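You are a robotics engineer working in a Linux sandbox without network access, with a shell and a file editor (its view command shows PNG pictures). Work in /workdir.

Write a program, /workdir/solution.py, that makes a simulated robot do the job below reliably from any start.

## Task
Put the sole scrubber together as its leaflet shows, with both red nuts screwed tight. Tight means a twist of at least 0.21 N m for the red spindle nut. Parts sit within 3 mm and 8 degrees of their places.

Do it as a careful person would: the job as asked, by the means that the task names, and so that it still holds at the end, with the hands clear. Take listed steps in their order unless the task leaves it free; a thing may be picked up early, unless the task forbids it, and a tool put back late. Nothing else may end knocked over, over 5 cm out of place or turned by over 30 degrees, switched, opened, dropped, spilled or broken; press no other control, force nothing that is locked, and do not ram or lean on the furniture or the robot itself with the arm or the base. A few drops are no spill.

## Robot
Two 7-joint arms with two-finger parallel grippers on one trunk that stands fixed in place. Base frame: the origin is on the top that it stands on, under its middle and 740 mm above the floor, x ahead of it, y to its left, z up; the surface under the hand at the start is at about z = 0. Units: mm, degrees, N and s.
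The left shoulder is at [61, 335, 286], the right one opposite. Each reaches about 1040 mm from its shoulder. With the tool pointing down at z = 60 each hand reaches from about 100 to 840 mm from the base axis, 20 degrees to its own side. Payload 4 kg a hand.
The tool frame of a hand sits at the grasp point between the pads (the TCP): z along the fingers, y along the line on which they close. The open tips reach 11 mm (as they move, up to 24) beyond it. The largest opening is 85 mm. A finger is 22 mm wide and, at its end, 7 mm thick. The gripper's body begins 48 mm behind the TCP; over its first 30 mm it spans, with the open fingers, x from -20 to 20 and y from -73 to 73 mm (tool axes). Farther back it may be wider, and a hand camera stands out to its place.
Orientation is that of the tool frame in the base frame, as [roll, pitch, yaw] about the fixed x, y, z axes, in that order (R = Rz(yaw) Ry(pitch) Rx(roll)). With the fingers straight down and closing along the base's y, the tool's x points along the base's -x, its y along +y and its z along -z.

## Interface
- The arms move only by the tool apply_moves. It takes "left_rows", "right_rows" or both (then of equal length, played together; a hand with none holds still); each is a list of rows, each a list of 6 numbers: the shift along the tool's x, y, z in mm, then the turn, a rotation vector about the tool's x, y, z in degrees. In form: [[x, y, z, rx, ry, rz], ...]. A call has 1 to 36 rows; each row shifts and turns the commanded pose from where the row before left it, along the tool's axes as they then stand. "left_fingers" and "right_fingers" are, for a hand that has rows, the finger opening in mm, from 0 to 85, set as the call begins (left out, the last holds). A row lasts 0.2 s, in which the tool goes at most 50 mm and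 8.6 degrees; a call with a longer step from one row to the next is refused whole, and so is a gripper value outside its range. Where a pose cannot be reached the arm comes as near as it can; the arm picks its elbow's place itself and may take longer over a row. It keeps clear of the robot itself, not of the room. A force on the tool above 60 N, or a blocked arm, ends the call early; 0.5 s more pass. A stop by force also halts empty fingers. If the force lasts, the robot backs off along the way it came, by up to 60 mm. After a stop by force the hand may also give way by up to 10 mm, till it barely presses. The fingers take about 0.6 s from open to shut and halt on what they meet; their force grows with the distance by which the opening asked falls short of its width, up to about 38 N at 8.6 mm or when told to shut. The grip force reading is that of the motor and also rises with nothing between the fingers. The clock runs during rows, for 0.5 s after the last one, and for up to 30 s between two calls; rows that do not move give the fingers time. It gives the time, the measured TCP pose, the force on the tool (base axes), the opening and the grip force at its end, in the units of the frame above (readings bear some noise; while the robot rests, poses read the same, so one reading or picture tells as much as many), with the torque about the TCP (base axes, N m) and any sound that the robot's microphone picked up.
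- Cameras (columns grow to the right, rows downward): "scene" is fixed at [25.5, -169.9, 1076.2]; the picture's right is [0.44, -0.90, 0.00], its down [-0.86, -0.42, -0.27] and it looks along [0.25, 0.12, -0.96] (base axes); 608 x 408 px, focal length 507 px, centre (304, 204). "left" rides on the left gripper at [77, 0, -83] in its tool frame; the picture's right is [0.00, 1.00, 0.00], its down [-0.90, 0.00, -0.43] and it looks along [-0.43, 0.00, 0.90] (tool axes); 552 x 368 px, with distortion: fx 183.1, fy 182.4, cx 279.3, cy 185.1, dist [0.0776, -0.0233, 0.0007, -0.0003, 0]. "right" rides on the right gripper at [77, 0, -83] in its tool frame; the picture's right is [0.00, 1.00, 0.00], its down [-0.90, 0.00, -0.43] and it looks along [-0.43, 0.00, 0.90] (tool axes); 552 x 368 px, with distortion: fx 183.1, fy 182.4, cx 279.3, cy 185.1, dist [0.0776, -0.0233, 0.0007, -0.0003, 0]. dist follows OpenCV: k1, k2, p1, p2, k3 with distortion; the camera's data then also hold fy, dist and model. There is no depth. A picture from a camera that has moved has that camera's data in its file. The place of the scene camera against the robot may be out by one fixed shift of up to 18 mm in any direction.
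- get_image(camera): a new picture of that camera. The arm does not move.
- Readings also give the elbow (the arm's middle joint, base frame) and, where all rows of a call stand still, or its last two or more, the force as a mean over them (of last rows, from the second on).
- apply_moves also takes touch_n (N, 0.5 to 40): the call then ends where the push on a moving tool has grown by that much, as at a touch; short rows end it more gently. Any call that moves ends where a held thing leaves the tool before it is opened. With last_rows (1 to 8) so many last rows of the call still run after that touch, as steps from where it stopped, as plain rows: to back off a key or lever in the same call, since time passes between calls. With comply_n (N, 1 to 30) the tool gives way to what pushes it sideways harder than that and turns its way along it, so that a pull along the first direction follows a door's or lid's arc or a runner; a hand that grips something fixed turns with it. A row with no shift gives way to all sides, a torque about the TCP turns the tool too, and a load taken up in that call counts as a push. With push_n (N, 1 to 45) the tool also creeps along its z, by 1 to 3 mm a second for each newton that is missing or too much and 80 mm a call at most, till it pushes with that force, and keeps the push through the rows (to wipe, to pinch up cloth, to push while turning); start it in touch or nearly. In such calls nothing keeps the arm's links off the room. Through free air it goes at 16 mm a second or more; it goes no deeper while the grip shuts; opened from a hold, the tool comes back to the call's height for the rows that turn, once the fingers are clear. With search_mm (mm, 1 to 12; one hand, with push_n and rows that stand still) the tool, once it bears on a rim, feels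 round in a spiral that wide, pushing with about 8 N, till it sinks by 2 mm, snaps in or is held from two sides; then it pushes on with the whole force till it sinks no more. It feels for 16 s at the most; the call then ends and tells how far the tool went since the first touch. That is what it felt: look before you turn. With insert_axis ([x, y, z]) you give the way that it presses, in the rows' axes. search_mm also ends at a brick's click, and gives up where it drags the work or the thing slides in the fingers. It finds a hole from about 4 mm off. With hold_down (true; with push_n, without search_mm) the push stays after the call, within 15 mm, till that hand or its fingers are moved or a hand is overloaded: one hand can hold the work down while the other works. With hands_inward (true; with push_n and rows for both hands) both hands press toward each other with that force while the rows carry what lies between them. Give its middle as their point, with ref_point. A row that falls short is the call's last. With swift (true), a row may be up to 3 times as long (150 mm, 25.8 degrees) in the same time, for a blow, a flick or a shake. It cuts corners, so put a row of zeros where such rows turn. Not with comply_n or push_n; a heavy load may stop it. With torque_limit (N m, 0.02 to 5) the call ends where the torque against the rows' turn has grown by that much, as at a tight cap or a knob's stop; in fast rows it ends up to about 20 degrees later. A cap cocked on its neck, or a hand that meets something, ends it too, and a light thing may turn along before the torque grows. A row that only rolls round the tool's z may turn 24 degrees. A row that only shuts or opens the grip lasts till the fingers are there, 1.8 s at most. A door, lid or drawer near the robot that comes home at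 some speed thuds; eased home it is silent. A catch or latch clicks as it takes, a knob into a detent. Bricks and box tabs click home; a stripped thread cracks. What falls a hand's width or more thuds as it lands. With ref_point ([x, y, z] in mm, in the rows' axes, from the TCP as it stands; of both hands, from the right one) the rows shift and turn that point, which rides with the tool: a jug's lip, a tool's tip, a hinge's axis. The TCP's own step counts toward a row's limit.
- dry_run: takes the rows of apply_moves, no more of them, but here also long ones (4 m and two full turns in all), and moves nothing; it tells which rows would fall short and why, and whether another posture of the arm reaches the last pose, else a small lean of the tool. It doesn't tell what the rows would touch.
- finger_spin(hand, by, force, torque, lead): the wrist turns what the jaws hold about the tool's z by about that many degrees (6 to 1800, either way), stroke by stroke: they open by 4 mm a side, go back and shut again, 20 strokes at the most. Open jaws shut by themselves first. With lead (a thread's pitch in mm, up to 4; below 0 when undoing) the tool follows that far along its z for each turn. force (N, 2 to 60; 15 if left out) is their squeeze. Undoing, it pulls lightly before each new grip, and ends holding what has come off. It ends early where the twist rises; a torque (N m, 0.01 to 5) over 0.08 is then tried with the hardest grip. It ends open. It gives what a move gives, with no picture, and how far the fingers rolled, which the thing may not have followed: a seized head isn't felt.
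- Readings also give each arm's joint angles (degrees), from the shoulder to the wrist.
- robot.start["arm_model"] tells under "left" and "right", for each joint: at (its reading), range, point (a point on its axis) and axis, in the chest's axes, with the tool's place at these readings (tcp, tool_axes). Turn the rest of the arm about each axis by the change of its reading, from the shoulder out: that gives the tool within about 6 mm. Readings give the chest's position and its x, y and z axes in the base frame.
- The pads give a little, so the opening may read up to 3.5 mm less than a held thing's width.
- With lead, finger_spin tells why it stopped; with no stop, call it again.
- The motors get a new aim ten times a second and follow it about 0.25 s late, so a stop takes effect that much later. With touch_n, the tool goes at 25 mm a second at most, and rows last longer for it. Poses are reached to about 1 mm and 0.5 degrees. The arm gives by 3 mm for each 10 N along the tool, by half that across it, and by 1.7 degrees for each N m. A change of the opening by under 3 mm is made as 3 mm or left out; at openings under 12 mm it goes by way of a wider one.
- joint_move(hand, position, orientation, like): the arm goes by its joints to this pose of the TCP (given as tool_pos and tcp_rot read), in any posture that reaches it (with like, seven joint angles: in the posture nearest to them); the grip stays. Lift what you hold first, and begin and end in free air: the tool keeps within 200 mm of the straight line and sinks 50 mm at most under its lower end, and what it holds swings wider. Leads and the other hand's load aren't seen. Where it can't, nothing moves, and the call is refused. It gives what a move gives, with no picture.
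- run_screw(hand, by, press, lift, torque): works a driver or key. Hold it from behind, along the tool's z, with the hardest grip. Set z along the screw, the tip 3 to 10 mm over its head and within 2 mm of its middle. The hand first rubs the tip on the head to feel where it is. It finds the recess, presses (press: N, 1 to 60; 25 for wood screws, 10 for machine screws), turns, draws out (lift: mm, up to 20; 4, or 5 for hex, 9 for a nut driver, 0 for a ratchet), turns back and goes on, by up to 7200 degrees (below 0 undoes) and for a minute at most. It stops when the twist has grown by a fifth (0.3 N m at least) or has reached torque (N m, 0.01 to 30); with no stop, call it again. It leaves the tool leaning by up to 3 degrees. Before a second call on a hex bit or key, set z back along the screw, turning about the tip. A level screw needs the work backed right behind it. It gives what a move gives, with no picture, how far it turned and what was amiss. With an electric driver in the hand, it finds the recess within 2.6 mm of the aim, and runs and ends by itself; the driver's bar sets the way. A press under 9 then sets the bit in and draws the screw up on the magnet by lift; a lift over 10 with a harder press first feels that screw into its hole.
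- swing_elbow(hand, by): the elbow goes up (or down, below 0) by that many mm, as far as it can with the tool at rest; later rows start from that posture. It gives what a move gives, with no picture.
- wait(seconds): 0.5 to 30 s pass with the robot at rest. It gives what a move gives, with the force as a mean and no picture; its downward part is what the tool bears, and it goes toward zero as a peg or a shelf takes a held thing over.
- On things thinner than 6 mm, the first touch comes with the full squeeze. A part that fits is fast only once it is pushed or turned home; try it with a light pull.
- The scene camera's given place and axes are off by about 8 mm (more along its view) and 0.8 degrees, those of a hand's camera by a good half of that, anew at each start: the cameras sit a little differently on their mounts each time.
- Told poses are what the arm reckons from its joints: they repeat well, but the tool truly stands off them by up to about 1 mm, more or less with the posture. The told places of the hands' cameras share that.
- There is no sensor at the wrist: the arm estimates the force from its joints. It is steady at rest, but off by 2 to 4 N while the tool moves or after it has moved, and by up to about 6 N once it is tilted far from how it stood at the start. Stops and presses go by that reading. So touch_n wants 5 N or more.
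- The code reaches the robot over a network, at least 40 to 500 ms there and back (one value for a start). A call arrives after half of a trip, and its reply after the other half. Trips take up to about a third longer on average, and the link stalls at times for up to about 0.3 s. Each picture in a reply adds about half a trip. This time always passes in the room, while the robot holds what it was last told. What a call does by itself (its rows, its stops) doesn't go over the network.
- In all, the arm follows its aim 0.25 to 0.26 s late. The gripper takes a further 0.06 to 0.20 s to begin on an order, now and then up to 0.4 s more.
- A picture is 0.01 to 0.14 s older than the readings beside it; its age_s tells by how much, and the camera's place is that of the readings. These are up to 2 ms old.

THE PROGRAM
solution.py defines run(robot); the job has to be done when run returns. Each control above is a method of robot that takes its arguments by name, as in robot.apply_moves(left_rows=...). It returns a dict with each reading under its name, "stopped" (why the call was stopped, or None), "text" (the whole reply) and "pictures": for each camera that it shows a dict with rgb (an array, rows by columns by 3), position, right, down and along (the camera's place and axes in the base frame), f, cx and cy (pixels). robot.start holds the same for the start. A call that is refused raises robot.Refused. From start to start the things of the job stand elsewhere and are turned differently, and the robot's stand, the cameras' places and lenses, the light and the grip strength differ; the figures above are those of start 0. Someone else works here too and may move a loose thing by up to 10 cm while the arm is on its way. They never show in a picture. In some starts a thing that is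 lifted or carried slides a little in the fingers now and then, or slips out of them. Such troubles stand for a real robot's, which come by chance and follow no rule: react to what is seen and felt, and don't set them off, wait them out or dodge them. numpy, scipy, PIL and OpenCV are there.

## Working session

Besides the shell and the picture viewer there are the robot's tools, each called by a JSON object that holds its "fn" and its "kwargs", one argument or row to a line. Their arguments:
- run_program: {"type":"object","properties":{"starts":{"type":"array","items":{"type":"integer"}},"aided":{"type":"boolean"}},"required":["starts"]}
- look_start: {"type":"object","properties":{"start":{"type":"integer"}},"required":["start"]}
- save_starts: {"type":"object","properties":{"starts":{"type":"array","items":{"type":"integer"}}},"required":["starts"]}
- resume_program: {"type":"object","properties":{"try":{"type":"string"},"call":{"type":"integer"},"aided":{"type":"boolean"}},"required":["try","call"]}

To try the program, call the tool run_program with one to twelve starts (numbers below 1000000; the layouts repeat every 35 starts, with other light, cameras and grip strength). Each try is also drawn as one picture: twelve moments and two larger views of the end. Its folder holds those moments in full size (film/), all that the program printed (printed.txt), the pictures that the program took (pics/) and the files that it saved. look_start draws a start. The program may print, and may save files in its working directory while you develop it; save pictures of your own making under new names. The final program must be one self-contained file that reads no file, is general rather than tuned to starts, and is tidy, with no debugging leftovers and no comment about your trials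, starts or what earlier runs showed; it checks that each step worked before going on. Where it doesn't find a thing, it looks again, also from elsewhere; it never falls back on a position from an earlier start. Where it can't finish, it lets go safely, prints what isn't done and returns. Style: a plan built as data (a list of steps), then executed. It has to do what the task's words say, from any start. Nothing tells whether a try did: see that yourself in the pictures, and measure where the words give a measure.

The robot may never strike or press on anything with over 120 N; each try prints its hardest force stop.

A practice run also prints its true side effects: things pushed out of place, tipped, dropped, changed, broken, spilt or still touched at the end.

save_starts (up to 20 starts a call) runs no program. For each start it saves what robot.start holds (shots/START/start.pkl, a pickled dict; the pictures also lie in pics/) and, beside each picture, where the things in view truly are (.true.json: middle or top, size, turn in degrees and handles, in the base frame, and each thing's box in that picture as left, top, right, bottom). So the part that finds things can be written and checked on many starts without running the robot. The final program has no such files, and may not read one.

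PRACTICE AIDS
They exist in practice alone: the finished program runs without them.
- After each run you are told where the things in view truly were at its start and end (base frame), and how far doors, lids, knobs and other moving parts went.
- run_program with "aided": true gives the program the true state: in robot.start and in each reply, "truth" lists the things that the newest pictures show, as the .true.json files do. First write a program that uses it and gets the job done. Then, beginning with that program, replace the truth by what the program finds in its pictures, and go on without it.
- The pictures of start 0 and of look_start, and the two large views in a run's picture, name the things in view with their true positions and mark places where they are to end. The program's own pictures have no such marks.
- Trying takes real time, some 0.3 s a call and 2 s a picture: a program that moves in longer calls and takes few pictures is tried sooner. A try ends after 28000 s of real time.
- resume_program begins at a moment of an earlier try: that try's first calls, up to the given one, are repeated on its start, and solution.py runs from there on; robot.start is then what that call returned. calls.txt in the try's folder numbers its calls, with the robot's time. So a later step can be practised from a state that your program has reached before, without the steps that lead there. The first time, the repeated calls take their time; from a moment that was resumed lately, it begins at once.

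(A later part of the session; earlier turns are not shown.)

{"fn": "run_program", "kwargs": {
  "starts": [80,81,82,83,84,85,86,87,88,89,142,143],
  "aided": true
}}

```text
start 80: the program ran to its end; ended at 2038 s after 934 calls; force stops 0; side effects: none; picture: runs/043_start80/film.png
truly, at the start (base frame, mm): black brush ring middle [159.0, 289.0, 9.0], turned -149.0 degrees; blue brush ring middle [386.0, 194.0, 9.0], turned 97.0 degrees; white brush ring middle [447.0, 297.0, 9.0], turned 62.0 degrees; flange middle [274.0, 13.0, 5.0], turned -59.0 degrees; flange middle [178.0, 70.0, 5.0], turned 61.0 degrees; splash guard middle [625.0, 269.0, 31.0], turned -96.0 degrees; black brush ring middle [623.0, -275.0, 9.0], turned 53.0 degrees; blue brush ring middle [419.0, -247.0, 9.0], turned 130.0 degrees; white brush ring middle [587.0, -431.0, 9.0], turned -124.0 degrees; flange middle [300.0, -195.0, 5.0], turned -115.0 degrees; flange middle [237.0, -333.0, 5.0], turned 158.0 degrees; splash guard middle [423.0, -369.0, 31.0], turned 7.0 degrees; flat sole brush middle [188.0, -217.0, 16.0], turned 63.0 degrees; red spindle nut middle [300.0, 138.0, 7.0], turned 169.0 degrees; red spindle nut middle [232.0, -72.0, 7.0], turned -117.0 degrees; scrubber leaflet middle [627.0, 3.0, 133.0], turned -93.0 degrees
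truly, at the end (base frame, mm): black brush ring middle [428.0, -100.0, 74.0], turned -180.0 degrees; blue brush ring middle [428.0, -101.0, 92.0], turned 90.0 degrees; white brush ring middle [428.0, -100.0, 110.0], turned 0.0 degrees; splash guard middle [429.0, 115.0, 81.0], turned -90.0 degrees; black brush ring middle [428.0, 60.0, 74.0], turned -89.0 degrees; blue brush ring middle [428.0, 60.0, 92.0], turned -90.0 degrees; white brush ring middle [428.0, 60.0, 110.0], turned -89.0 degrees; flange middle [428.0, 60.0, 123.0], turned -1.0 degrees; flange middle [428.0, -100.0, 123.0], turned 179.0 degrees; splash guard middle [428.0, -155.0, 81.0], turned 90.0 degrees; flat sole brush middle [428.0, -20.0, 66.0], turned 90.0 degrees; red spindle nut middle [428.0, -100.0, 135.0], turned 137.0 degrees; red spindle nut middle [428.0, 60.0, 135.0], turned -118.0 degrees
The sole scrubber is put together and both nuts are tight.

start 81: the program ran to its end; ended at 2009 s after 885 calls; force stops 0; side effects: none; picture: runs/043_start81/film.png
truly, at the start (base frame, mm): black brush ring middle [180.0, 190.0, 9.0], turned -99.0 degrees; blue brush ring middle [572.0, 261.0, 9.0], turned 61.0 degrees; white brush ring middle [301.0, 280.0, 9.0], turned 105.0 degrees; flange middle [219.0, 49.0, 5.0], turned -36.0 degrees; flange middle [291.0, 128.0, 5.0], turned 20.0 degrees; splash guard middle [377.0, 204.0, 31.0], turned 23.0 degrees; black brush ring middle [151.0, -65.0, 9.0], turned -177.0 degrees; blue brush ring middle [439.0, -405.0, 9.0], turned -8.0 degrees; white brush ring middle [217.0, -249.0, 9.0], turned 106.0 degrees; flange middle [475.0, -221.0, 5.0], turned 170.0 degrees; flange middle [410.0, -292.0, 5.0], turned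 -166.0 degrees; splash guard middle [315.0, -256.0, 31.0], turned -28.0 degrees; flat sole brush middle [297.0, -31.0, 16.0], turned -92.0 degrees; red spindle nut middle [441.0, 364.0, 7.0], turned -65.0 degrees; red spindle nut middle [291.0, -118.0, 7.0], turned 64.0 degrees; worn stud middle [412.0, 420.0, 133.0], turned -90.0 degrees
truly, at the end (base frame, mm): black brush ring middle [428.0, -100.0, 74.0], turned -178.0 degrees; blue brush ring middle [428.0, -100.0, 92.0], turned 89.0 degrees; white brush ring middle [428.0, -100.0, 110.0], turned 88.0 degrees; flange middle [428.0, -100.0, 123.0], turned -1.0 degrees; splash guard middle [428.0, 115.0, 81.0], turned 90.0 degrees; black brush ring middle [428.0, 60.0, 74.0], turned 0.0 degrees; blue brush ring middle [428.0, 60.0, 92.0], turned 90.0 degrees; white brush ring middle [428.0, 60.0, 110.0], turned 180.0 degrees; flange middle [428.0, 60.0, 123.0], turned -91.0 degrees; splash guard middle [428.0, -155.0, 81.0], turned 90.0 degrees; flat sole brush middle [427.0, -20.0, 66.0], turned -90.0 degrees; red spindle nut middle [428.0, 60.0, 135.0], turned 135.0 degrees; red spindle nut middle [428.0, -100.0, 135.0], turned 55.0 degrees
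The sole scrubber is put together and both nuts are tight.

start 82: the program ran to its end; ended at 1770 s after 796 calls; force stops 0; side effects: none; picture: runs/043_start82/film.png
truly, at the start (base frame, mm): black brush ring middle [226.0, 199.0, 9.0], turned -111.0 degrees; blue brush ring middle [439.0, 254.0, 9.0], turned 66.0 degrees; white brush ring middle [550.0, 274.0, 9.0], turned -60.0 degrees; flange middle [198.0, 285.0, 5.0], turned -174.0 degrees; flange middle [296.0, 102.0, 5.0], turned -160.0 degrees; splash guard middle [366.0, 263.0, 31.0], turned -9.0 degrees; black brush ring middle [322.0, -376.0, 9.0], turned 72.0 degrees; blue brush ring middle [513.0, -415.0, 9.0], turned -48.0 degrees; white brush ring middle [156.0, -115.0, 9.0], turned 15.0 degrees; flange middle [285.0, -7.0, 5.0], turned -92.0 degrees; flange middle [155.0, -28.0, 5.0], turned 119.0 degrees; splash guard middle [274.0, -263.0, 31.0], turned -163.0 degrees; flat sole brush middle [406.0, -261.0, 16.0], turned -120.0 degrees; red spindle nut middle [391.0, 164.0, 7.0], turned 140.0 degrees; red spindle nut middle [546.0, -295.0, 7.0], turned -133.0 degrees; worn stud middle [360.0, 420.0, 133.0], turned -90.0 degrees
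truly, at the end (base frame, mm): black brush ring middle [428.0, 60.0, 74.0], turned 91.0 degrees; blue brush ring middle [428.0, 60.0, 92.0], turned 0.0 degrees; white brush ring middle [428.0, 60.0, 110.0], turned -1.0 degrees; flange middle [428.0, 60.0, 123.0], turned -179.0 degrees; flange middle [428.0, -100.0, 123.0], turned 180.0 degrees; splash guard middle [428.0, -155.0, 81.0], turned 90.0 degrees; black brush ring middle [428.0, -100.0, 74.0], turned 89.0 degrees; blue brush ring middle [428.0, -100.0, 92.0], turned -89.0 degrees; white brush ring middle [428.0, -100.0, 110.0], turned 91.0 degrees; splash guard middle [427.0, 114.0, 81.0], turned -90.0 degrees; flat sole brush middle [427.0, -20.0, 66.0], turned -90.0 degrees; red spindle nut middle [428.0, 60.0, 135.0], turned -138.0 degrees; red spindle nut middle [428.0, -100.0, 135.0], turned -81.0 degrees
The sole scrubber is put together and both nuts are tight.

start 83: the program ran to its end; ended at 1577 s after 743 calls; force stops 0; side effects: none; picture: runs/043_start83/film.png
truly, at the start (base frame, mm): black brush ring middle [350.0, 289.0, 9.0], turned 81.0 degrees; blue brush ring middle [565.0, 309.0, 9.0], turned 158.0 degrees; white brush ring middle [400.0, 395.0, 9.0], turned 102.0 degrees; flange middle [293.0, 363.0, 5.0], turned -27.0 degrees; flange middle [273.0, 266.0, 5.0], turned 90.0 degrees; splash guard middle [449.0, 259.0, 31.0], turned 6.0 degrees; black brush ring middle [452.0, -183.0, 9.0], turned -108.0 degrees; blue brush ring middle [461.0, -336.0, 9.0], turned 68.0 degrees; white brush ring middle [278.0, -236.0, 9.0], turned -40.0 degrees; flange middle [372.0, -205.0, 5.0], turned -166.0 degrees; flange middle [218.0, -123.0, 5.0], turned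 168.0 degrees; splash guard middle [235.0, -6.0, 31.0], turned 116.0 degrees; flat sole brush middle [258.0, 145.0, 16.0], turned 68.0 degrees; red spindle nut middle [159.0, 331.0, 7.0], turned 143.0 degrees; red spindle nut middle [195.0, -217.0, 7.0], turned -123.0 degrees; worn stud middle [412.0, 470.0, 133.0], turned -90.0 degrees
truly, at the end (base frame, mm): black brush ring middle [428.0, 110.0, 74.0], turned 87.0 degrees; blue brush ring middle [428.0, 110.0, 92.0], turned 180.0 degrees; white brush ring middle [428.0, 110.0, 110.0], turned -90.0 degrees; flange middle [428.0, 110.0, 123.0], turned -91.0 degrees; flange middle [428.0, -50.0, 123.0], turned 90.0 degrees; splash guard middle [427.0, 165.0, 81.0], turned 90.0 degrees; black brush ring middle [428.0, -50.0, 74.0], turned -91.0 degrees; blue brush ring middle [428.0, -50.0, 92.0], turned 90.0 degrees; white brush ring middle [428.0, -50.0, 110.0], turned 0.0 degrees; splash guard middle [428.0, -105.0, 81.0], turned 90.0 degrees; flat sole brush middle [427.0, 30.0, 66.0], turned 90.0 degrees; red spindle nut middle [428.0, 110.0, 135.0], turned -48.0 degrees; red spindle nut middle [428.0, -50.0, 135.0], turned -134.0 degrees
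The sole scrubber is put together and both nuts are tight.

start 84: the program ran to its end; ended at 1576 s after 799 calls; force stops 0; side effects: none; picture: runs/043_start84/film.png
truly, at the start (base frame, mm): black brush ring middle [274.0, -55.0, 9.0], turned 91.0 degrees; blue brush ring middle [466.0, 212.0, 9.0], turned -60.0 degrees; white brush ring middle [410.0, 298.0, 9.0], turned 170.0 degrees; flange middle [162.0, 170.0, 5.0], turned -154.0 degrees; flange middle [186.0, 265.0, 5.0], turned 133.0 degrees; splash guard middle [348.0, 174.0, 31.0], turned -153.0 degrees; black brush ring middle [391.0, -401.0, 9.0], turned -125.0 degrees; blue brush ring middle [442.0, -302.0, 9.0], turned -1.0 degrees; white brush ring middle [290.0, -141.0, 9.0], turned -83.0 degrees; flange middle [169.0, -23.0, 5.0], turned -111.0 degrees; flange middle [217.0, -374.0, 5.0], turned -4.0 degrees; splash guard middle [323.0, -233.0, 31.0], turned -171.0 degrees; flat sole brush middle [140.0, -149.0, 16.0], turned -153.0 degrees; red spindle nut middle [263.0, 32.0, 7.0], turned -40.0 degrees; red spindle nut middle [191.0, -240.0, 7.0], turned -54.0 degrees; scrubber leaflet middle [634.0, 1.0, 133.0], turned -90.0 degrees
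truly, at the end (base frame, mm): black brush ring middle [428.0, -100.0, 74.0], turned 90.0 degrees; blue brush ring middle [428.0, 60.0, 92.0], turned -90.0 degrees; white brush ring middle [428.0, 60.0, 110.0], turned 180.0 degrees; flange middle [428.0, 60.0, 123.0], turned -88.0 degrees; splash guard middle [427.0, -155.0, 81.0], turned 90.0 degrees; black brush ring middle [428.0, 60.0, 74.0], turned -92.0 degrees; blue brush ring middle [428.0, -101.0, 92.0], turned 0.0 degrees; white brush ring middle [428.0, -101.0, 110.0], turned -90.0 degrees; flange middle [428.0, -100.0, 123.0], turned 0.0 degrees; splash guard middle [427.0, 114.0, 81.0], turned 90.0 degrees; flat sole brush middle [428.0, -20.0, 66.0], turned -90.0 degrees; red spindle nut middle [428.0, -100.0, 135.0], turned -105.0 degrees; red spindle nut middle [428.0, 60.0, 135.0], turned -60.0 degrees
The sole scrubber is put together and both nuts are tight.

start 85: the program ran to its end; ended at 1562 s after 740 calls; force stops 0; side effects: none; picture: runs/043_start85/film.png
truly, at the start (base frame, mm): black brush ring middle [207.0, 237.0, 9.0], turned -81.0 degrees; blue brush ring middle [459.0, 210.0, 9.0], turned -150.0 degrees; white brush ring middle [463.0, 371.0, 9.0], turned -141.0 degrees; flange middle [259.0, 13.0, 5.0], turned -16.0 degrees; flange middle [362.0, 177.0, 5.0], turned 26.0 degrees; splash guard middle [190.0, 111.0, 31.0], turned -46.0 degrees; black brush ring middle [478.0, -205.0, 9.0], turned -105.0 degrees; blue brush ring middle [213.0, -336.0, 9.0], turned 40.0 degrees; white brush ring middle [284.0, -217.0, 9.0], turned 39.0 degrees; flange middle [572.0, -325.0, 5.0], turned -27.0 degrees; flange middle [201.0, -236.0, 5.0], turned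 -123.0 degrees; splash guard middle [393.0, -397.0, 31.0], turned 112.0 degrees; flat sole brush middle [216.0, -98.0, 16.0], turned 124.0 degrees; red spindle nut middle [325.0, -1.0, 7.0], turned -67.0 degrees; red spindle nut middle [398.0, -257.0, 7.0], turned 140.0 degrees; scrubber leaflet middle [632.0, -20.0, 133.0], turned -90.0 degrees
truly, at the end (base frame, mm): black brush ring middle [428.0, 60.0, 74.0], turned -90.0 degrees; blue brush ring middle [428.0, -100.0, 92.0], turned -180.0 degrees; white brush ring middle [428.0, 60.0, 110.0], turned -90.0 degrees; flange middle [428.0, 60.0, 123.0], turned 0.0 degrees; splash guard middle [428.0, -155.0, 81.0], turned -90.0 degrees; black brush ring middle [428.0, -100.0, 74.0], turned -180.0 degrees; blue brush ring middle [428.0, 60.0, 92.0], turned 90.0 degrees; white brush ring middle [428.0, -100.0, 110.0], turned 89.0 degrees; flange middle [428.0, -100.0, 123.0], turned 0.0 degrees; splash guard middle [428.0, 115.0, 81.0], turned 90.0 degrees; flat sole brush middle [427.0, -20.0, 66.0], turned -90.0 degrees; red spindle nut middle [428.0, -100.0, 135.0], turned -71.0 degrees; red spindle nut middle [428.0, 60.0, 135.0], turned 138.0 degrees
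The sole scrubber is put together and both nuts are tight.

start 86: the program ran to its end; ended at 1970 s after 933 calls; force stops 0; side effects: none; picture: runs/043_start86/film.png
truly, at the start (base frame, mm): black brush ring middle [455.0, 231.0, 9.0], turned -91.0 degrees; blue brush ring middle [280.0, 115.0, 9.0], turned -70.0 degrees; white brush ring middle [426.0, 318.0, 9.0], turned 163.0 degrees; flange middle [125.0, -88.0, 5.0], turned 167.0 degrees; flange middle [159.0, 121.0, 5.0], turned 11.0 degrees; splash guard middle [276.0, 293.0, 31.0], turned -33.0 degrees; black brush ring middle [530.0, -266.0, 9.0], turned -121.0 degrees; blue brush ring middle [470.0, -362.0, 9.0], turned -59.0 degrees; white brush ring middle [222.0, -90.0, 9.0], turned 100.0 degrees; flange middle [259.0, 17.0, 5.0], turned -166.0 degrees; flange middle [389.0, -328.0, 5.0], turned 49.0 degrees; splash guard middle [119.0, -160.0, 31.0], turned -74.0 degrees; flat sole brush middle [353.0, -230.0, 16.0], turned -132.0 degrees; red spindle nut middle [348.0, 287.0, 7.0], turned 128.0 degrees; red spindle nut middle [203.0, -191.0, 7.0], turned -23.0 degrees; scrubber leaflet middle [623.0, 8.0, 133.0], turned -93.0 degrees
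truly, at the end (base frame, mm): black brush ring middle [428.0, -50.0, 74.0], turned -92.0 degrees; blue brush ring middle [428.0, 110.0, 92.0], turned 0.0 degrees; white brush ring middle [428.0, 110.0, 110.0], turned 90.0 degrees; splash guard middle [427.0, -105.0, 81.0], turned -90.0 degrees; black brush ring middle [428.0, 110.0, 74.0], turned 0.0 degrees; blue brush ring middle [428.0, -50.0, 92.0], turned -89.0 degrees; white brush ring middle [428.0, -50.0, 110.0], turned 90.0 degrees; flange middle [428.0, 110.0, 123.0], turned 180.0 degrees; flange middle [428.0, -50.0, 123.0], turned -180.0 degrees; splash guard middle [427.0, 164.0, 81.0], turned 90.0 degrees; flat sole brush middle [427.0, 30.0, 66.0], turned -90.0 degrees; red spindle nut middle [428.0, 110.0, 135.0], turned 55.0 degrees; red spindle nut middle [428.0, -50.0, 135.0], turned -36.0 degrees
The sole scrubber is put together and both nuts are tight.

start 87: the program ran to its end; ended at 1947 s after 829 calls; force stops 0; side effects: none; picture: runs/043_start87/film.png
truly, at the start (base frame, mm): black brush ring middle [282.0, 141.0, 9.0], turned 102.0 degrees; blue brush ring middle [410.0, 156.0, 9.0], turned 101.0 degrees; white brush ring middle [327.0, 276.0, 9.0], turned -17.0 degrees; flange middle [220.0, 245.0, 5.0], turned 146.0 degrees; flange middle [191.0, 82.0, 5.0], turned -139.0 degrees; splash guard middle [579.0, 198.0, 31.0], turned 43.0 degrees; black brush ring middle [540.0, -362.0, 9.0], turned 109.0 degrees; blue brush ring middle [376.0, -377.0, 9.0], turned 49.0 degrees; white brush ring middle [268.0, -302.0, 9.0], turned -140.0 degrees; flange middle [265.0, -455.0, 5.0], turned 131.0 degrees; flange middle [384.0, -277.0, 5.0], turned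 -143.0 degrees; splash guard middle [134.0, -237.0, 31.0], turned 119.0 degrees; flat sole brush middle [224.0, -133.0, 16.0], turned -5.0 degrees; red spindle nut middle [160.0, -45.0, 7.0], turned 99.0 degrees; red spindle nut middle [49.0, -218.0, 7.0], turned -162.0 degrees; scrubber leaflet middle [582.0, -70.0, 133.0], turned -90.0 degrees
truly, at the end (base frame, mm): black brush ring middle [378.0, 10.0, 74.0], turned 89.0 degrees; blue brush ring middle [378.0, -150.0, 92.0], turned 91.0 degrees; white brush ring middle [378.0, 10.0, 110.0], turned -90.0 degrees; flange middle [378.0, 10.0, 123.0], turned -90.0 degrees; splash guard middle [378.0, 65.0, 81.0], turned -90.0 degrees; black brush ring middle [378.0, -150.0, 74.0], turned 178.0 degrees; blue brush ring middle [378.0, 10.0, 92.0], turned -1.0 degrees; white brush ring middle [378.0, -150.0, 110.0], turned -90.0 degrees; flange middle [378.0, -150.0, 123.0], turned -1.0 degrees; splash guard middle [379.0, -205.0, 81.0], turned 90.0 degrees; flat sole brush middle [379.0, -71.0, 66.0], turned 90.0 degrees; red spindle nut middle [378.0, -150.0, 135.0], turned 85.0 degrees; red spindle nut middle [378.0, 10.0, 135.0], turned -145.0 degrees
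The sole scrubber is put together and both nuts are tight.

start 88: the program ran to its end; ended at 715 s after 307 calls; force stops 0; side effects: none; picture: runs/043_start88/film.png
truly, at the start (base frame, mm): black brush ring middle [274.0, 168.0, 9.0], turned 36.0 degrees; blue brush ring middle [373.0, 263.0, 9.0], turned -64.0 degrees; white brush ring middle [619.0, 219.0, 9.0], turned -47.0 degrees; flange middle [228.0, -37.0, 5.0], turned -25.0 degrees; flange middle [169.0, 165.0, 5.0], turned -112.0 degrees; splash guard middle [144.0, 242.0, 31.0], turned -63.0 degrees; black brush ring middle [415.0, -321.0, 9.0], turned 46.0 degrees; blue brush ring middle [572.0, -430.0, 9.0], turned 21.0 degrees; white brush ring middle [318.0, -269.0, 9.0], turned 124.0 degrees; flange middle [218.0, -257.0, 5.0], turned 64.0 degrees; flange middle [379.0, -462.0, 5.0], turned -96.0 degrees; splash guard middle [195.0, -452.0, 31.0], turned 82.0 degrees; flat sole brush middle [126.0, -220.0, 16.0], turned 174.0 degrees; red spindle nut middle [143.0, 28.0, 7.0], turned -123.0 degrees; red spindle nut middle [214.0, -384.0, 7.0], turned 158.0 degrees; scrubber leaflet middle [582.0, -70.0, 133.0], turned -90.0 degrees
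truly, at the end (base frame, mm): black brush ring middle [378.0, -150.0, 74.0], turned 0.0 degrees; blue brush ring middle [378.0, 10.0, 92.0], turned -90.0 degrees; white brush ring middle [619.0, 219.0, 9.0], turned -47.0 degrees; flange middle [169.0, 165.0, 5.0], turned -112.0 degrees; splash guard middle [144.0, 242.0, 31.0], turned -63.0 degrees; black brush ring middle [378.0, 10.0, 74.0], turned 90.0 degrees; blue brush ring middle [378.0, -150.0, 92.0], turned 90.0 degrees; white brush ring middle [378.0, -150.0, 110.0], turned -180.0 degrees; flange middle [379.0, -462.0, 5.0], turned -96.0 degrees; splash guard middle [195.0, -452.0, 31.0], turned 82.0 degrees; flat sole brush middle [378.0, -70.0, 66.0], turned 90.0 degrees; red spindle nut middle [143.0, 28.0, 7.0], turned -123.0 degrees; red spindle nut middle [214.0, -384.0, 7.0], turned 158.0 degrees
Stopped, as the white ring lies where the fingers don't get to it. Not done: [('mount', 'white ring', 1), ('mount', 'flange', -1), ('mount', 'flange', 1), ('mount', 'guard', -1), ('mount', 'guard', 1), ('mount', 'nut', -1), ('tighten', 'nut', -1), ('mount', 'nut', 1), ('tighten', 'nut', 1)]

start 89: the program ran to its end; ended at 1844 s after 884 calls; force stops 0; side effects: none; picture: runs/043_start89/film.png
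truly, at the start (base frame, mm): black brush ring middle [261.0, 130.0, 9.0], turned 8.0 degrees; blue brush ring middle [471.0, 85.0, 9.0], turned 174.0 degrees; white brush ring middle [489.0, 177.0, 9.0], turned 51.0 degrees; flange middle [126.0, -54.0, 5.0], turned -6.0 degrees; flange middle [259.0, 29.0, 5.0], turned -159.0 degrees; splash guard middle [288.0, -169.0, 31.0], turned -23.0 degrees; black brush ring middle [534.0, -475.0, 9.0], turned -26.0 degrees; blue brush ring middle [437.0, -454.0, 9.0], turned -20.0 degrees; white brush ring middle [123.0, -194.0, 9.0], turned -44.0 degrees; flange middle [388.0, -337.0, 5.0], turned -75.0 degrees; flange middle [321.0, -432.0, 5.0], turned -88.0 degrees; splash guard middle [132.0, -414.0, 31.0], turned -96.0 degrees; flat sole brush middle [103.0, 131.0, 16.0], turned -13.0 degrees; red spindle nut middle [306.0, -78.0, 7.0], turned 118.0 degrees; red spindle nut middle [474.0, -372.0, 7.0], turned 131.0 degrees; scrubber leaflet middle [619.0, -150.0, 133.0], turned -90.0 degrees
truly, at the end (base frame, mm): black brush ring middle [428.0, -40.0, 74.0], turned 0.0 degrees; blue brush ring middle [428.0, -40.0, 92.0], turned -179.0 degrees; white brush ring middle [428.0, -200.0, 110.0], turned 1.0 degrees; flange middle [428.0, -40.0, 123.0], turned -1.0 degrees; splash guard middle [428.0, -255.0, 81.0], turned -90.0 degrees; black brush ring middle [428.0, -200.0, 74.0], turned 1.0 degrees; blue brush ring middle [428.0, -200.0, 92.0], turned 0.0 degrees; white brush ring middle [428.0, -40.0, 110.0], turned 89.0 degrees; flange middle [428.0, -200.0, 123.0], turned -1.0 degrees; splash guard middle [427.0, 16.0, 81.0], turned 90.0 degrees; flat sole brush middle [427.0, -120.0, 66.0], turned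 -90.0 degrees; red spindle nut middle [428.0, -40.0, 135.0], turned 77.0 degrees; red spindle nut middle [428.0, -200.0, 135.0], turned 121.0 degrees
The sole scrubber is put together and both nuts are tight.

start 142: the program ran to its end; ended at 2476 s after 1087 calls; force stops 0; side effects: none; picture: runs/043_start142/film.png
truly, at the start (base frame, mm): black brush ring middle [117.0, 142.0, 9.0], turned 104.0 degrees; blue brush ring middle [326.0, 242.0, 9.0], turned -3.0 degrees; white brush ring middle [434.0, 320.0, 9.0], turned 105.0 degrees; flange middle [216.0, 59.0, 5.0], turned -108.0 degrees; flange middle [92.0, 47.0, 5.0], turned 37.0 degrees; splash guard middle [289.0, 368.0, 31.0], turned -2.0 degrees; black brush ring middle [413.0, -267.0, 9.0], turned 55.0 degrees; blue brush ring middle [356.0, -163.0, 9.0], turned 13.0 degrees; white brush ring middle [222.0, -188.0, 9.0], turned 164.0 degrees; flange middle [435.0, -166.0, 5.0], turned 92.0 degrees; flange middle [256.0, -325.0, 5.0], turned -77.0 degrees; splash guard middle [141.0, -61.0, 31.0], turned 140.0 degrees; flat sole brush middle [247.0, -96.0, 16.0], turned 77.0 degrees; red spindle nut middle [188.0, 144.0, 7.0], turned 41.0 degrees; red spindle nut middle [562.0, -257.0, 7.0], turned -156.0 degrees; scrubber leaflet middle [570.0, 28.0, 133.0], turned -91.0 degrees
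truly, at the end (base frame, mm): black brush ring middle [378.0, 110.0, 74.0], turned 90.0 degrees; blue brush ring middle [378.0, -50.0, 92.0], turned 0.0 degrees; white brush ring middle [378.0, -50.0, 110.0], turned 90.0 degrees; flange middle [378.0, -50.0, 123.0], turned 90.0 degrees; splash guard middle [377.0, 165.0, 81.0], turned -90.0 degrees; black brush ring middle [378.0, -50.0, 74.0], turned 90.0 degrees; blue brush ring middle [378.0, 110.0, 92.0], turned 90.0 degrees; white brush ring middle [378.0, 110.0, 110.0], turned 90.0 degrees; flange middle [378.0, 110.0, 123.0], turned 4.0 degrees; splash guard middle [378.0, -105.0, 81.0], turned -90.0 degrees; flat sole brush middle [377.0, 30.0, 66.0], turned 90.0 degrees; red spindle nut middle [378.0, -50.0, 135.0], turned -37.0 degrees; red spindle nut middle [378.0, 110.0, 135.0], turned -35.0 degrees
The sole scrubber is put together and both nuts are tight.

start 143: the program ran to its end; ended at 1523 s after 754 calls; force stops 0; side effects: none; picture: runs/043_start143/film.png
truly, at the start (base frame, mm): black brush ring middle [193.0, 122.0, 9.0], turned -175.0 degrees; blue brush ring middle [472.0, 205.0, 9.0], turned -176.0 degrees; white brush ring middle [475.0, 307.0, 9.0], turned 134.0 degrees; flange middle [272.0, -4.0, 5.0], turned -62.0 degrees; flange middle [383.0, 267.0, 5.0], turned -169.0 degrees; splash guard middle [271.0, 289.0, 31.0], turned 160.0 degrees; black brush ring middle [193.0, -369.0, 9.0], turned -159.0 degrees; blue brush ring middle [420.0, -365.0, 9.0], turned 15.0 degrees; white brush ring middle [244.0, -118.0, 9.0], turned 113.0 degrees; flange middle [174.0, -282.0, 5.0], turned 68.0 degrees; flange middle [485.0, -230.0, 5.0], turned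 86.0 degrees; splash guard middle [269.0, -224.0, 31.0], turned 80.0 degrees; flat sole brush middle [177.0, 12.0, 16.0], turned 25.0 degrees; red spindle nut middle [310.0, 143.0, 7.0], turned 49.0 degrees; red spindle nut middle [395.0, -291.0, 7.0], turned -98.0 degrees; scrubber leaflet middle [623.0, -36.0, 133.0], turned -90.0 degrees
truly, at the end (base frame, mm): black brush ring middle [428.0, -100.0, 74.0], turned 180.0 degrees; blue brush ring middle [428.0, -100.0, 92.0], turned -180.0 degrees; white brush ring middle [428.0, -100.0, 110.0], turned 90.0 degrees; splash guard middle [428.0, 115.0, 81.0], turned 90.0 degrees; black brush ring middle [428.0, 60.0, 74.0], turned 0.0 degrees; blue brush ring middle [428.0, 60.0, 92.0], turned 90.0 degrees; white brush ring middle [428.0, 60.0, 110.0], turned -180.0 degrees; flange middle [428.0, 60.0, 123.0], turned 179.0 degrees; flange middle [428.0, -100.0, 123.0], turned -1.0 degrees; splash guard middle [427.0, -156.0, 81.0], turned 90.0 degrees; flat sole brush middle [427.0, -20.0, 66.0], turned 90.0 degrees; red spindle nut middle [428.0, -100.0, 135.0], turned 18.0 degrees; red spindle nut middle [428.0, 60.0, 135.0], turned -102.0 degrees
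The sole scrubber is put together and both nuts are tight.
```

```bash
cd /workdir; for d in runs/043_*; do echo "== $d"; grep -E "SETBACK|DRAG|found" $d/log.txt | sed 's/array//g; s/  */ /g' | cut -c1-160 | uniq -c | head -14; done; grep -h "  in: " runs/043_*/log.txt | awk '{print $3}' | sort -n | uniq -c | tr '\n' ';'; grep -h "  in: " runs/043_*/log.txt | awk '$7>2{print $7}' | tr '\n' ' '
```

```text
== runs/043_start142
      1 !! #140 t=299.8 SETBACK in pick: the brush has slipped out of the fingers
      1 #171 found (([222.36, -87.58, 16. ]), ([0., 0., 1.]), ([-0.95, 0.33, 0. ])) truth ([223.0, -87.0, 16.0], 72.0, 0)
      1 !! #194 t=467.9 SETBACK in travel: the brush has slipped out of the fingers
      1 #224 found (([339.12, 4.32, 70.16]), ([0., 0., 1.]), ([-0.91, -0.4 , 0. ])) truth ([337.0, 5.0, 73.0], -65.0, 0)
      1 #275 found (([ 279.54, -318.16, 16. ]), ([0., 0., 1.]), ([-0.52, -0.85, 0. ])) truth ([280.0, -319.0, 16.0], 150.0, 0)
      1 !! #294 t=756.8 SETBACK in travel: the brush has slipped out of the fingers
      1 #328 found (([ 324.86, -267.94, 16. ]), ([0., 0., 1.]), ([-0.3 , -0.95, 0. ])) truth ([325.0, -268.0, 16.0], 164.0, 0)
      1 !! #488 t=1188.6 SETBACK in pick: the white ring was not seen where it lay
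      1 #524 found (([ 258.85, -249.22, 9. ]), ([0., 0., 1.]), ([-0.74, -0.67, 0. ])) truth ([259.0, -249.0, 9.0], 172.0, 0)
      1 !! #886 t=2035.2 SETBACK in travel: the nut has slipped out of the fingers
      1 #920 found (([ 542.96, -223.86, 7. ]), ([0., 0., 1.]), ([ 1., -0., 0.])) truth ([543.0, -224.0, 7.0], -143.0, 0)
== runs/043_start143
      1 !! #348 t=732.5 SETBACK in pick: a part has been moved
      1 !! #422 t=876.4 SETBACK in pick: the guard has been moved
== runs/043_start80
      1 !! #73 t=166.4 SETBACK in take: the fingers did not close well on the flange
      1 #109 found (([ 223.84, -140.42, 4.5 ]), ([0., 0., 1.]), ([-0.23, -0.97, 0. ])) truth ([224.0, -140.0, 5.0], -104.0, 0)
      1 !! #215 t=519.6 SETBACK in pick: the black ring was not seen where it lay
      1 #253 found (([ 623.19, -275.23, 9. ]), ([0., 0., 1.]), ([-1., 0., 0.])) truth ([623.0, -275.0, 9.0], 53.0, 0)
      1 !! #370 t=874.2 SETBACK in travel: the blue ring has slipped out of the fingers
      1 #400 found (([ 440.82, -213.29, 9. ]), ([-0., 0., 1.]), ([-0.61, 0.79, -0. ])) truth ([441.0, -213.0, 9.0], 132.0, 0)
== runs/043_start81
      1 !! #184 t=418.3 SETBACK in pick: the black ring was not seen where it lay
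      1 #214 found (([150.78, -64.16, 9. ]), ([0., 0., 1.]), ([0.01, 1. , 0. ])) truth ([151.0, -65.0, 9.0], -177.0, 0)
      1 !! #458 t=1026.0 SETBACK in travel: the guard has slipped out of the fingers
      1 #490 found (([377.07, 205.91, 31. ]), ([0., 0., 1.]), ([ 0.39, -0.92, 0. ])) truth ([377.0, 206.0, 31.0], 23.0, 0)
      1 !! #722 t=1646.7 SETBACK in mount: the nut is not in its seat
== runs/043_start82
      1 !! #158 t=363.0 SETBACK in pick: the fingers met something on their way to the black ring
      1 !! #198 t=442.4 SETBACK in pick: the black ring was not seen where it lay
      1 #232 found (([281.92, 195.15, 9. ]), ([0., 0., 1.]), ([-1. , 0.01, 0. ])) truth ([282.0, 195.0, 9.0], -105.0, 0)
== runs/043_start83
== runs/043_start84
      1 !! #109 t=232.6 SETBACK in pick: the flange has slipped out of the fingers
      1 #142 found (([156.43, 170.13, 4.5 ]), ([0., 0., 1.]), ([0.96, 0.28, 0. ])) truth ([156.0, 170.0, 5.0], -159.0, 0)
== runs/043_start85
== runs/043_start86
      1 !! #105 t=211.6 SETBACK in pick: the flange has slipped out of the fingers
      1 #135 found (([257.9, 17.3, 4.5]), ([0., 0., 1.]), ([0.97, 0.25, 0. ])) truth ([258.0, 17.0, 5.0], -162.0, 0)
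      1 !! #205 t=465.1 SETBACK in pick: the black ring was not seen where it lay
      1 #239 found (([ 622.88, -298.97, 9. ]), ([-0., 0., 1.]), ([-0.71, -0.7 , -0. ])) truth ([623.0, -298.0, 9.0], -120.0, 0)
      1 !! #326 t=736.7 SETBACK in pick: the blue ring has slipped out of the fingers
      1 #360 found (([281.05, 113.97, 9. ]), ([-0., 0., 1.]), ([-0.6, 0.8, -0. ])) truth ([281.0, 114.0, 9.0], -90.0, 0)
      1 !! #581 t=1274.2 SETBACK in pick: the guard has slipped out of the fingers
      1 #627 found (([ 123.76, -158.54, 31. ]), ([0., 0., 1.]), ([0.97, 0.26, 0. ])) truth ([124.0, -158.0, 31.0], -75.0, 0)
== runs/043_start87
      1 !! #77 t=197.6 SETBACK in pick: the flange was not seen where it lay
      1 #110 found (([190.77, 25.4 , 4.5 ]), ([0., 0., 1.]), ([-0.89, -0.47, 0. ])) truth ([191.0, 26.0, 5.0], -153.0, 0)
      1 !! #712 t=1676.0 SETBACK in mount: the nut is not in its seat
== runs/043_start88
     12 !! #305 t=675.7 SETBACK in choose_drag: the white ring lies where the fingers don't get to it
== runs/043_start89
      1 !! #104 t=234.6 SETBACK in pick: the flange was not seen where it lay
      1 #139 found (([ 314.48, -286.7 , 4.5 ]), ([0., 0., 1.]), ([-0.97, -0.23, 0. ])) truth ([316.0, -287.0, 5.0], -77.0, 0)
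      1 !! #183 t=445.0 SETBACK in pick: the brush has slipped out of the fingers
      1 #218 found (([151.63, 131.36, 16. ]), ([0., 0., 1.]), ([-0.6, -0.8, 0. ])) truth ([152.0, 131.0, 16.0], -37.0, 0)
      1 !! #236 t=590.4 SETBACK in pick: the brush has slipped out of the fingers
      1 #272 found (([155.26, 131.38, 16. ]), ([0., 0., 1.]), ([-0.61, -0.79, 0. ])) truth ([155.0, 131.0, 16.0], -38.0, 0)
    133 5;      3 7;     30 8;      3 13;      2 17;      2 18;3.8 4.4 4.5 
```

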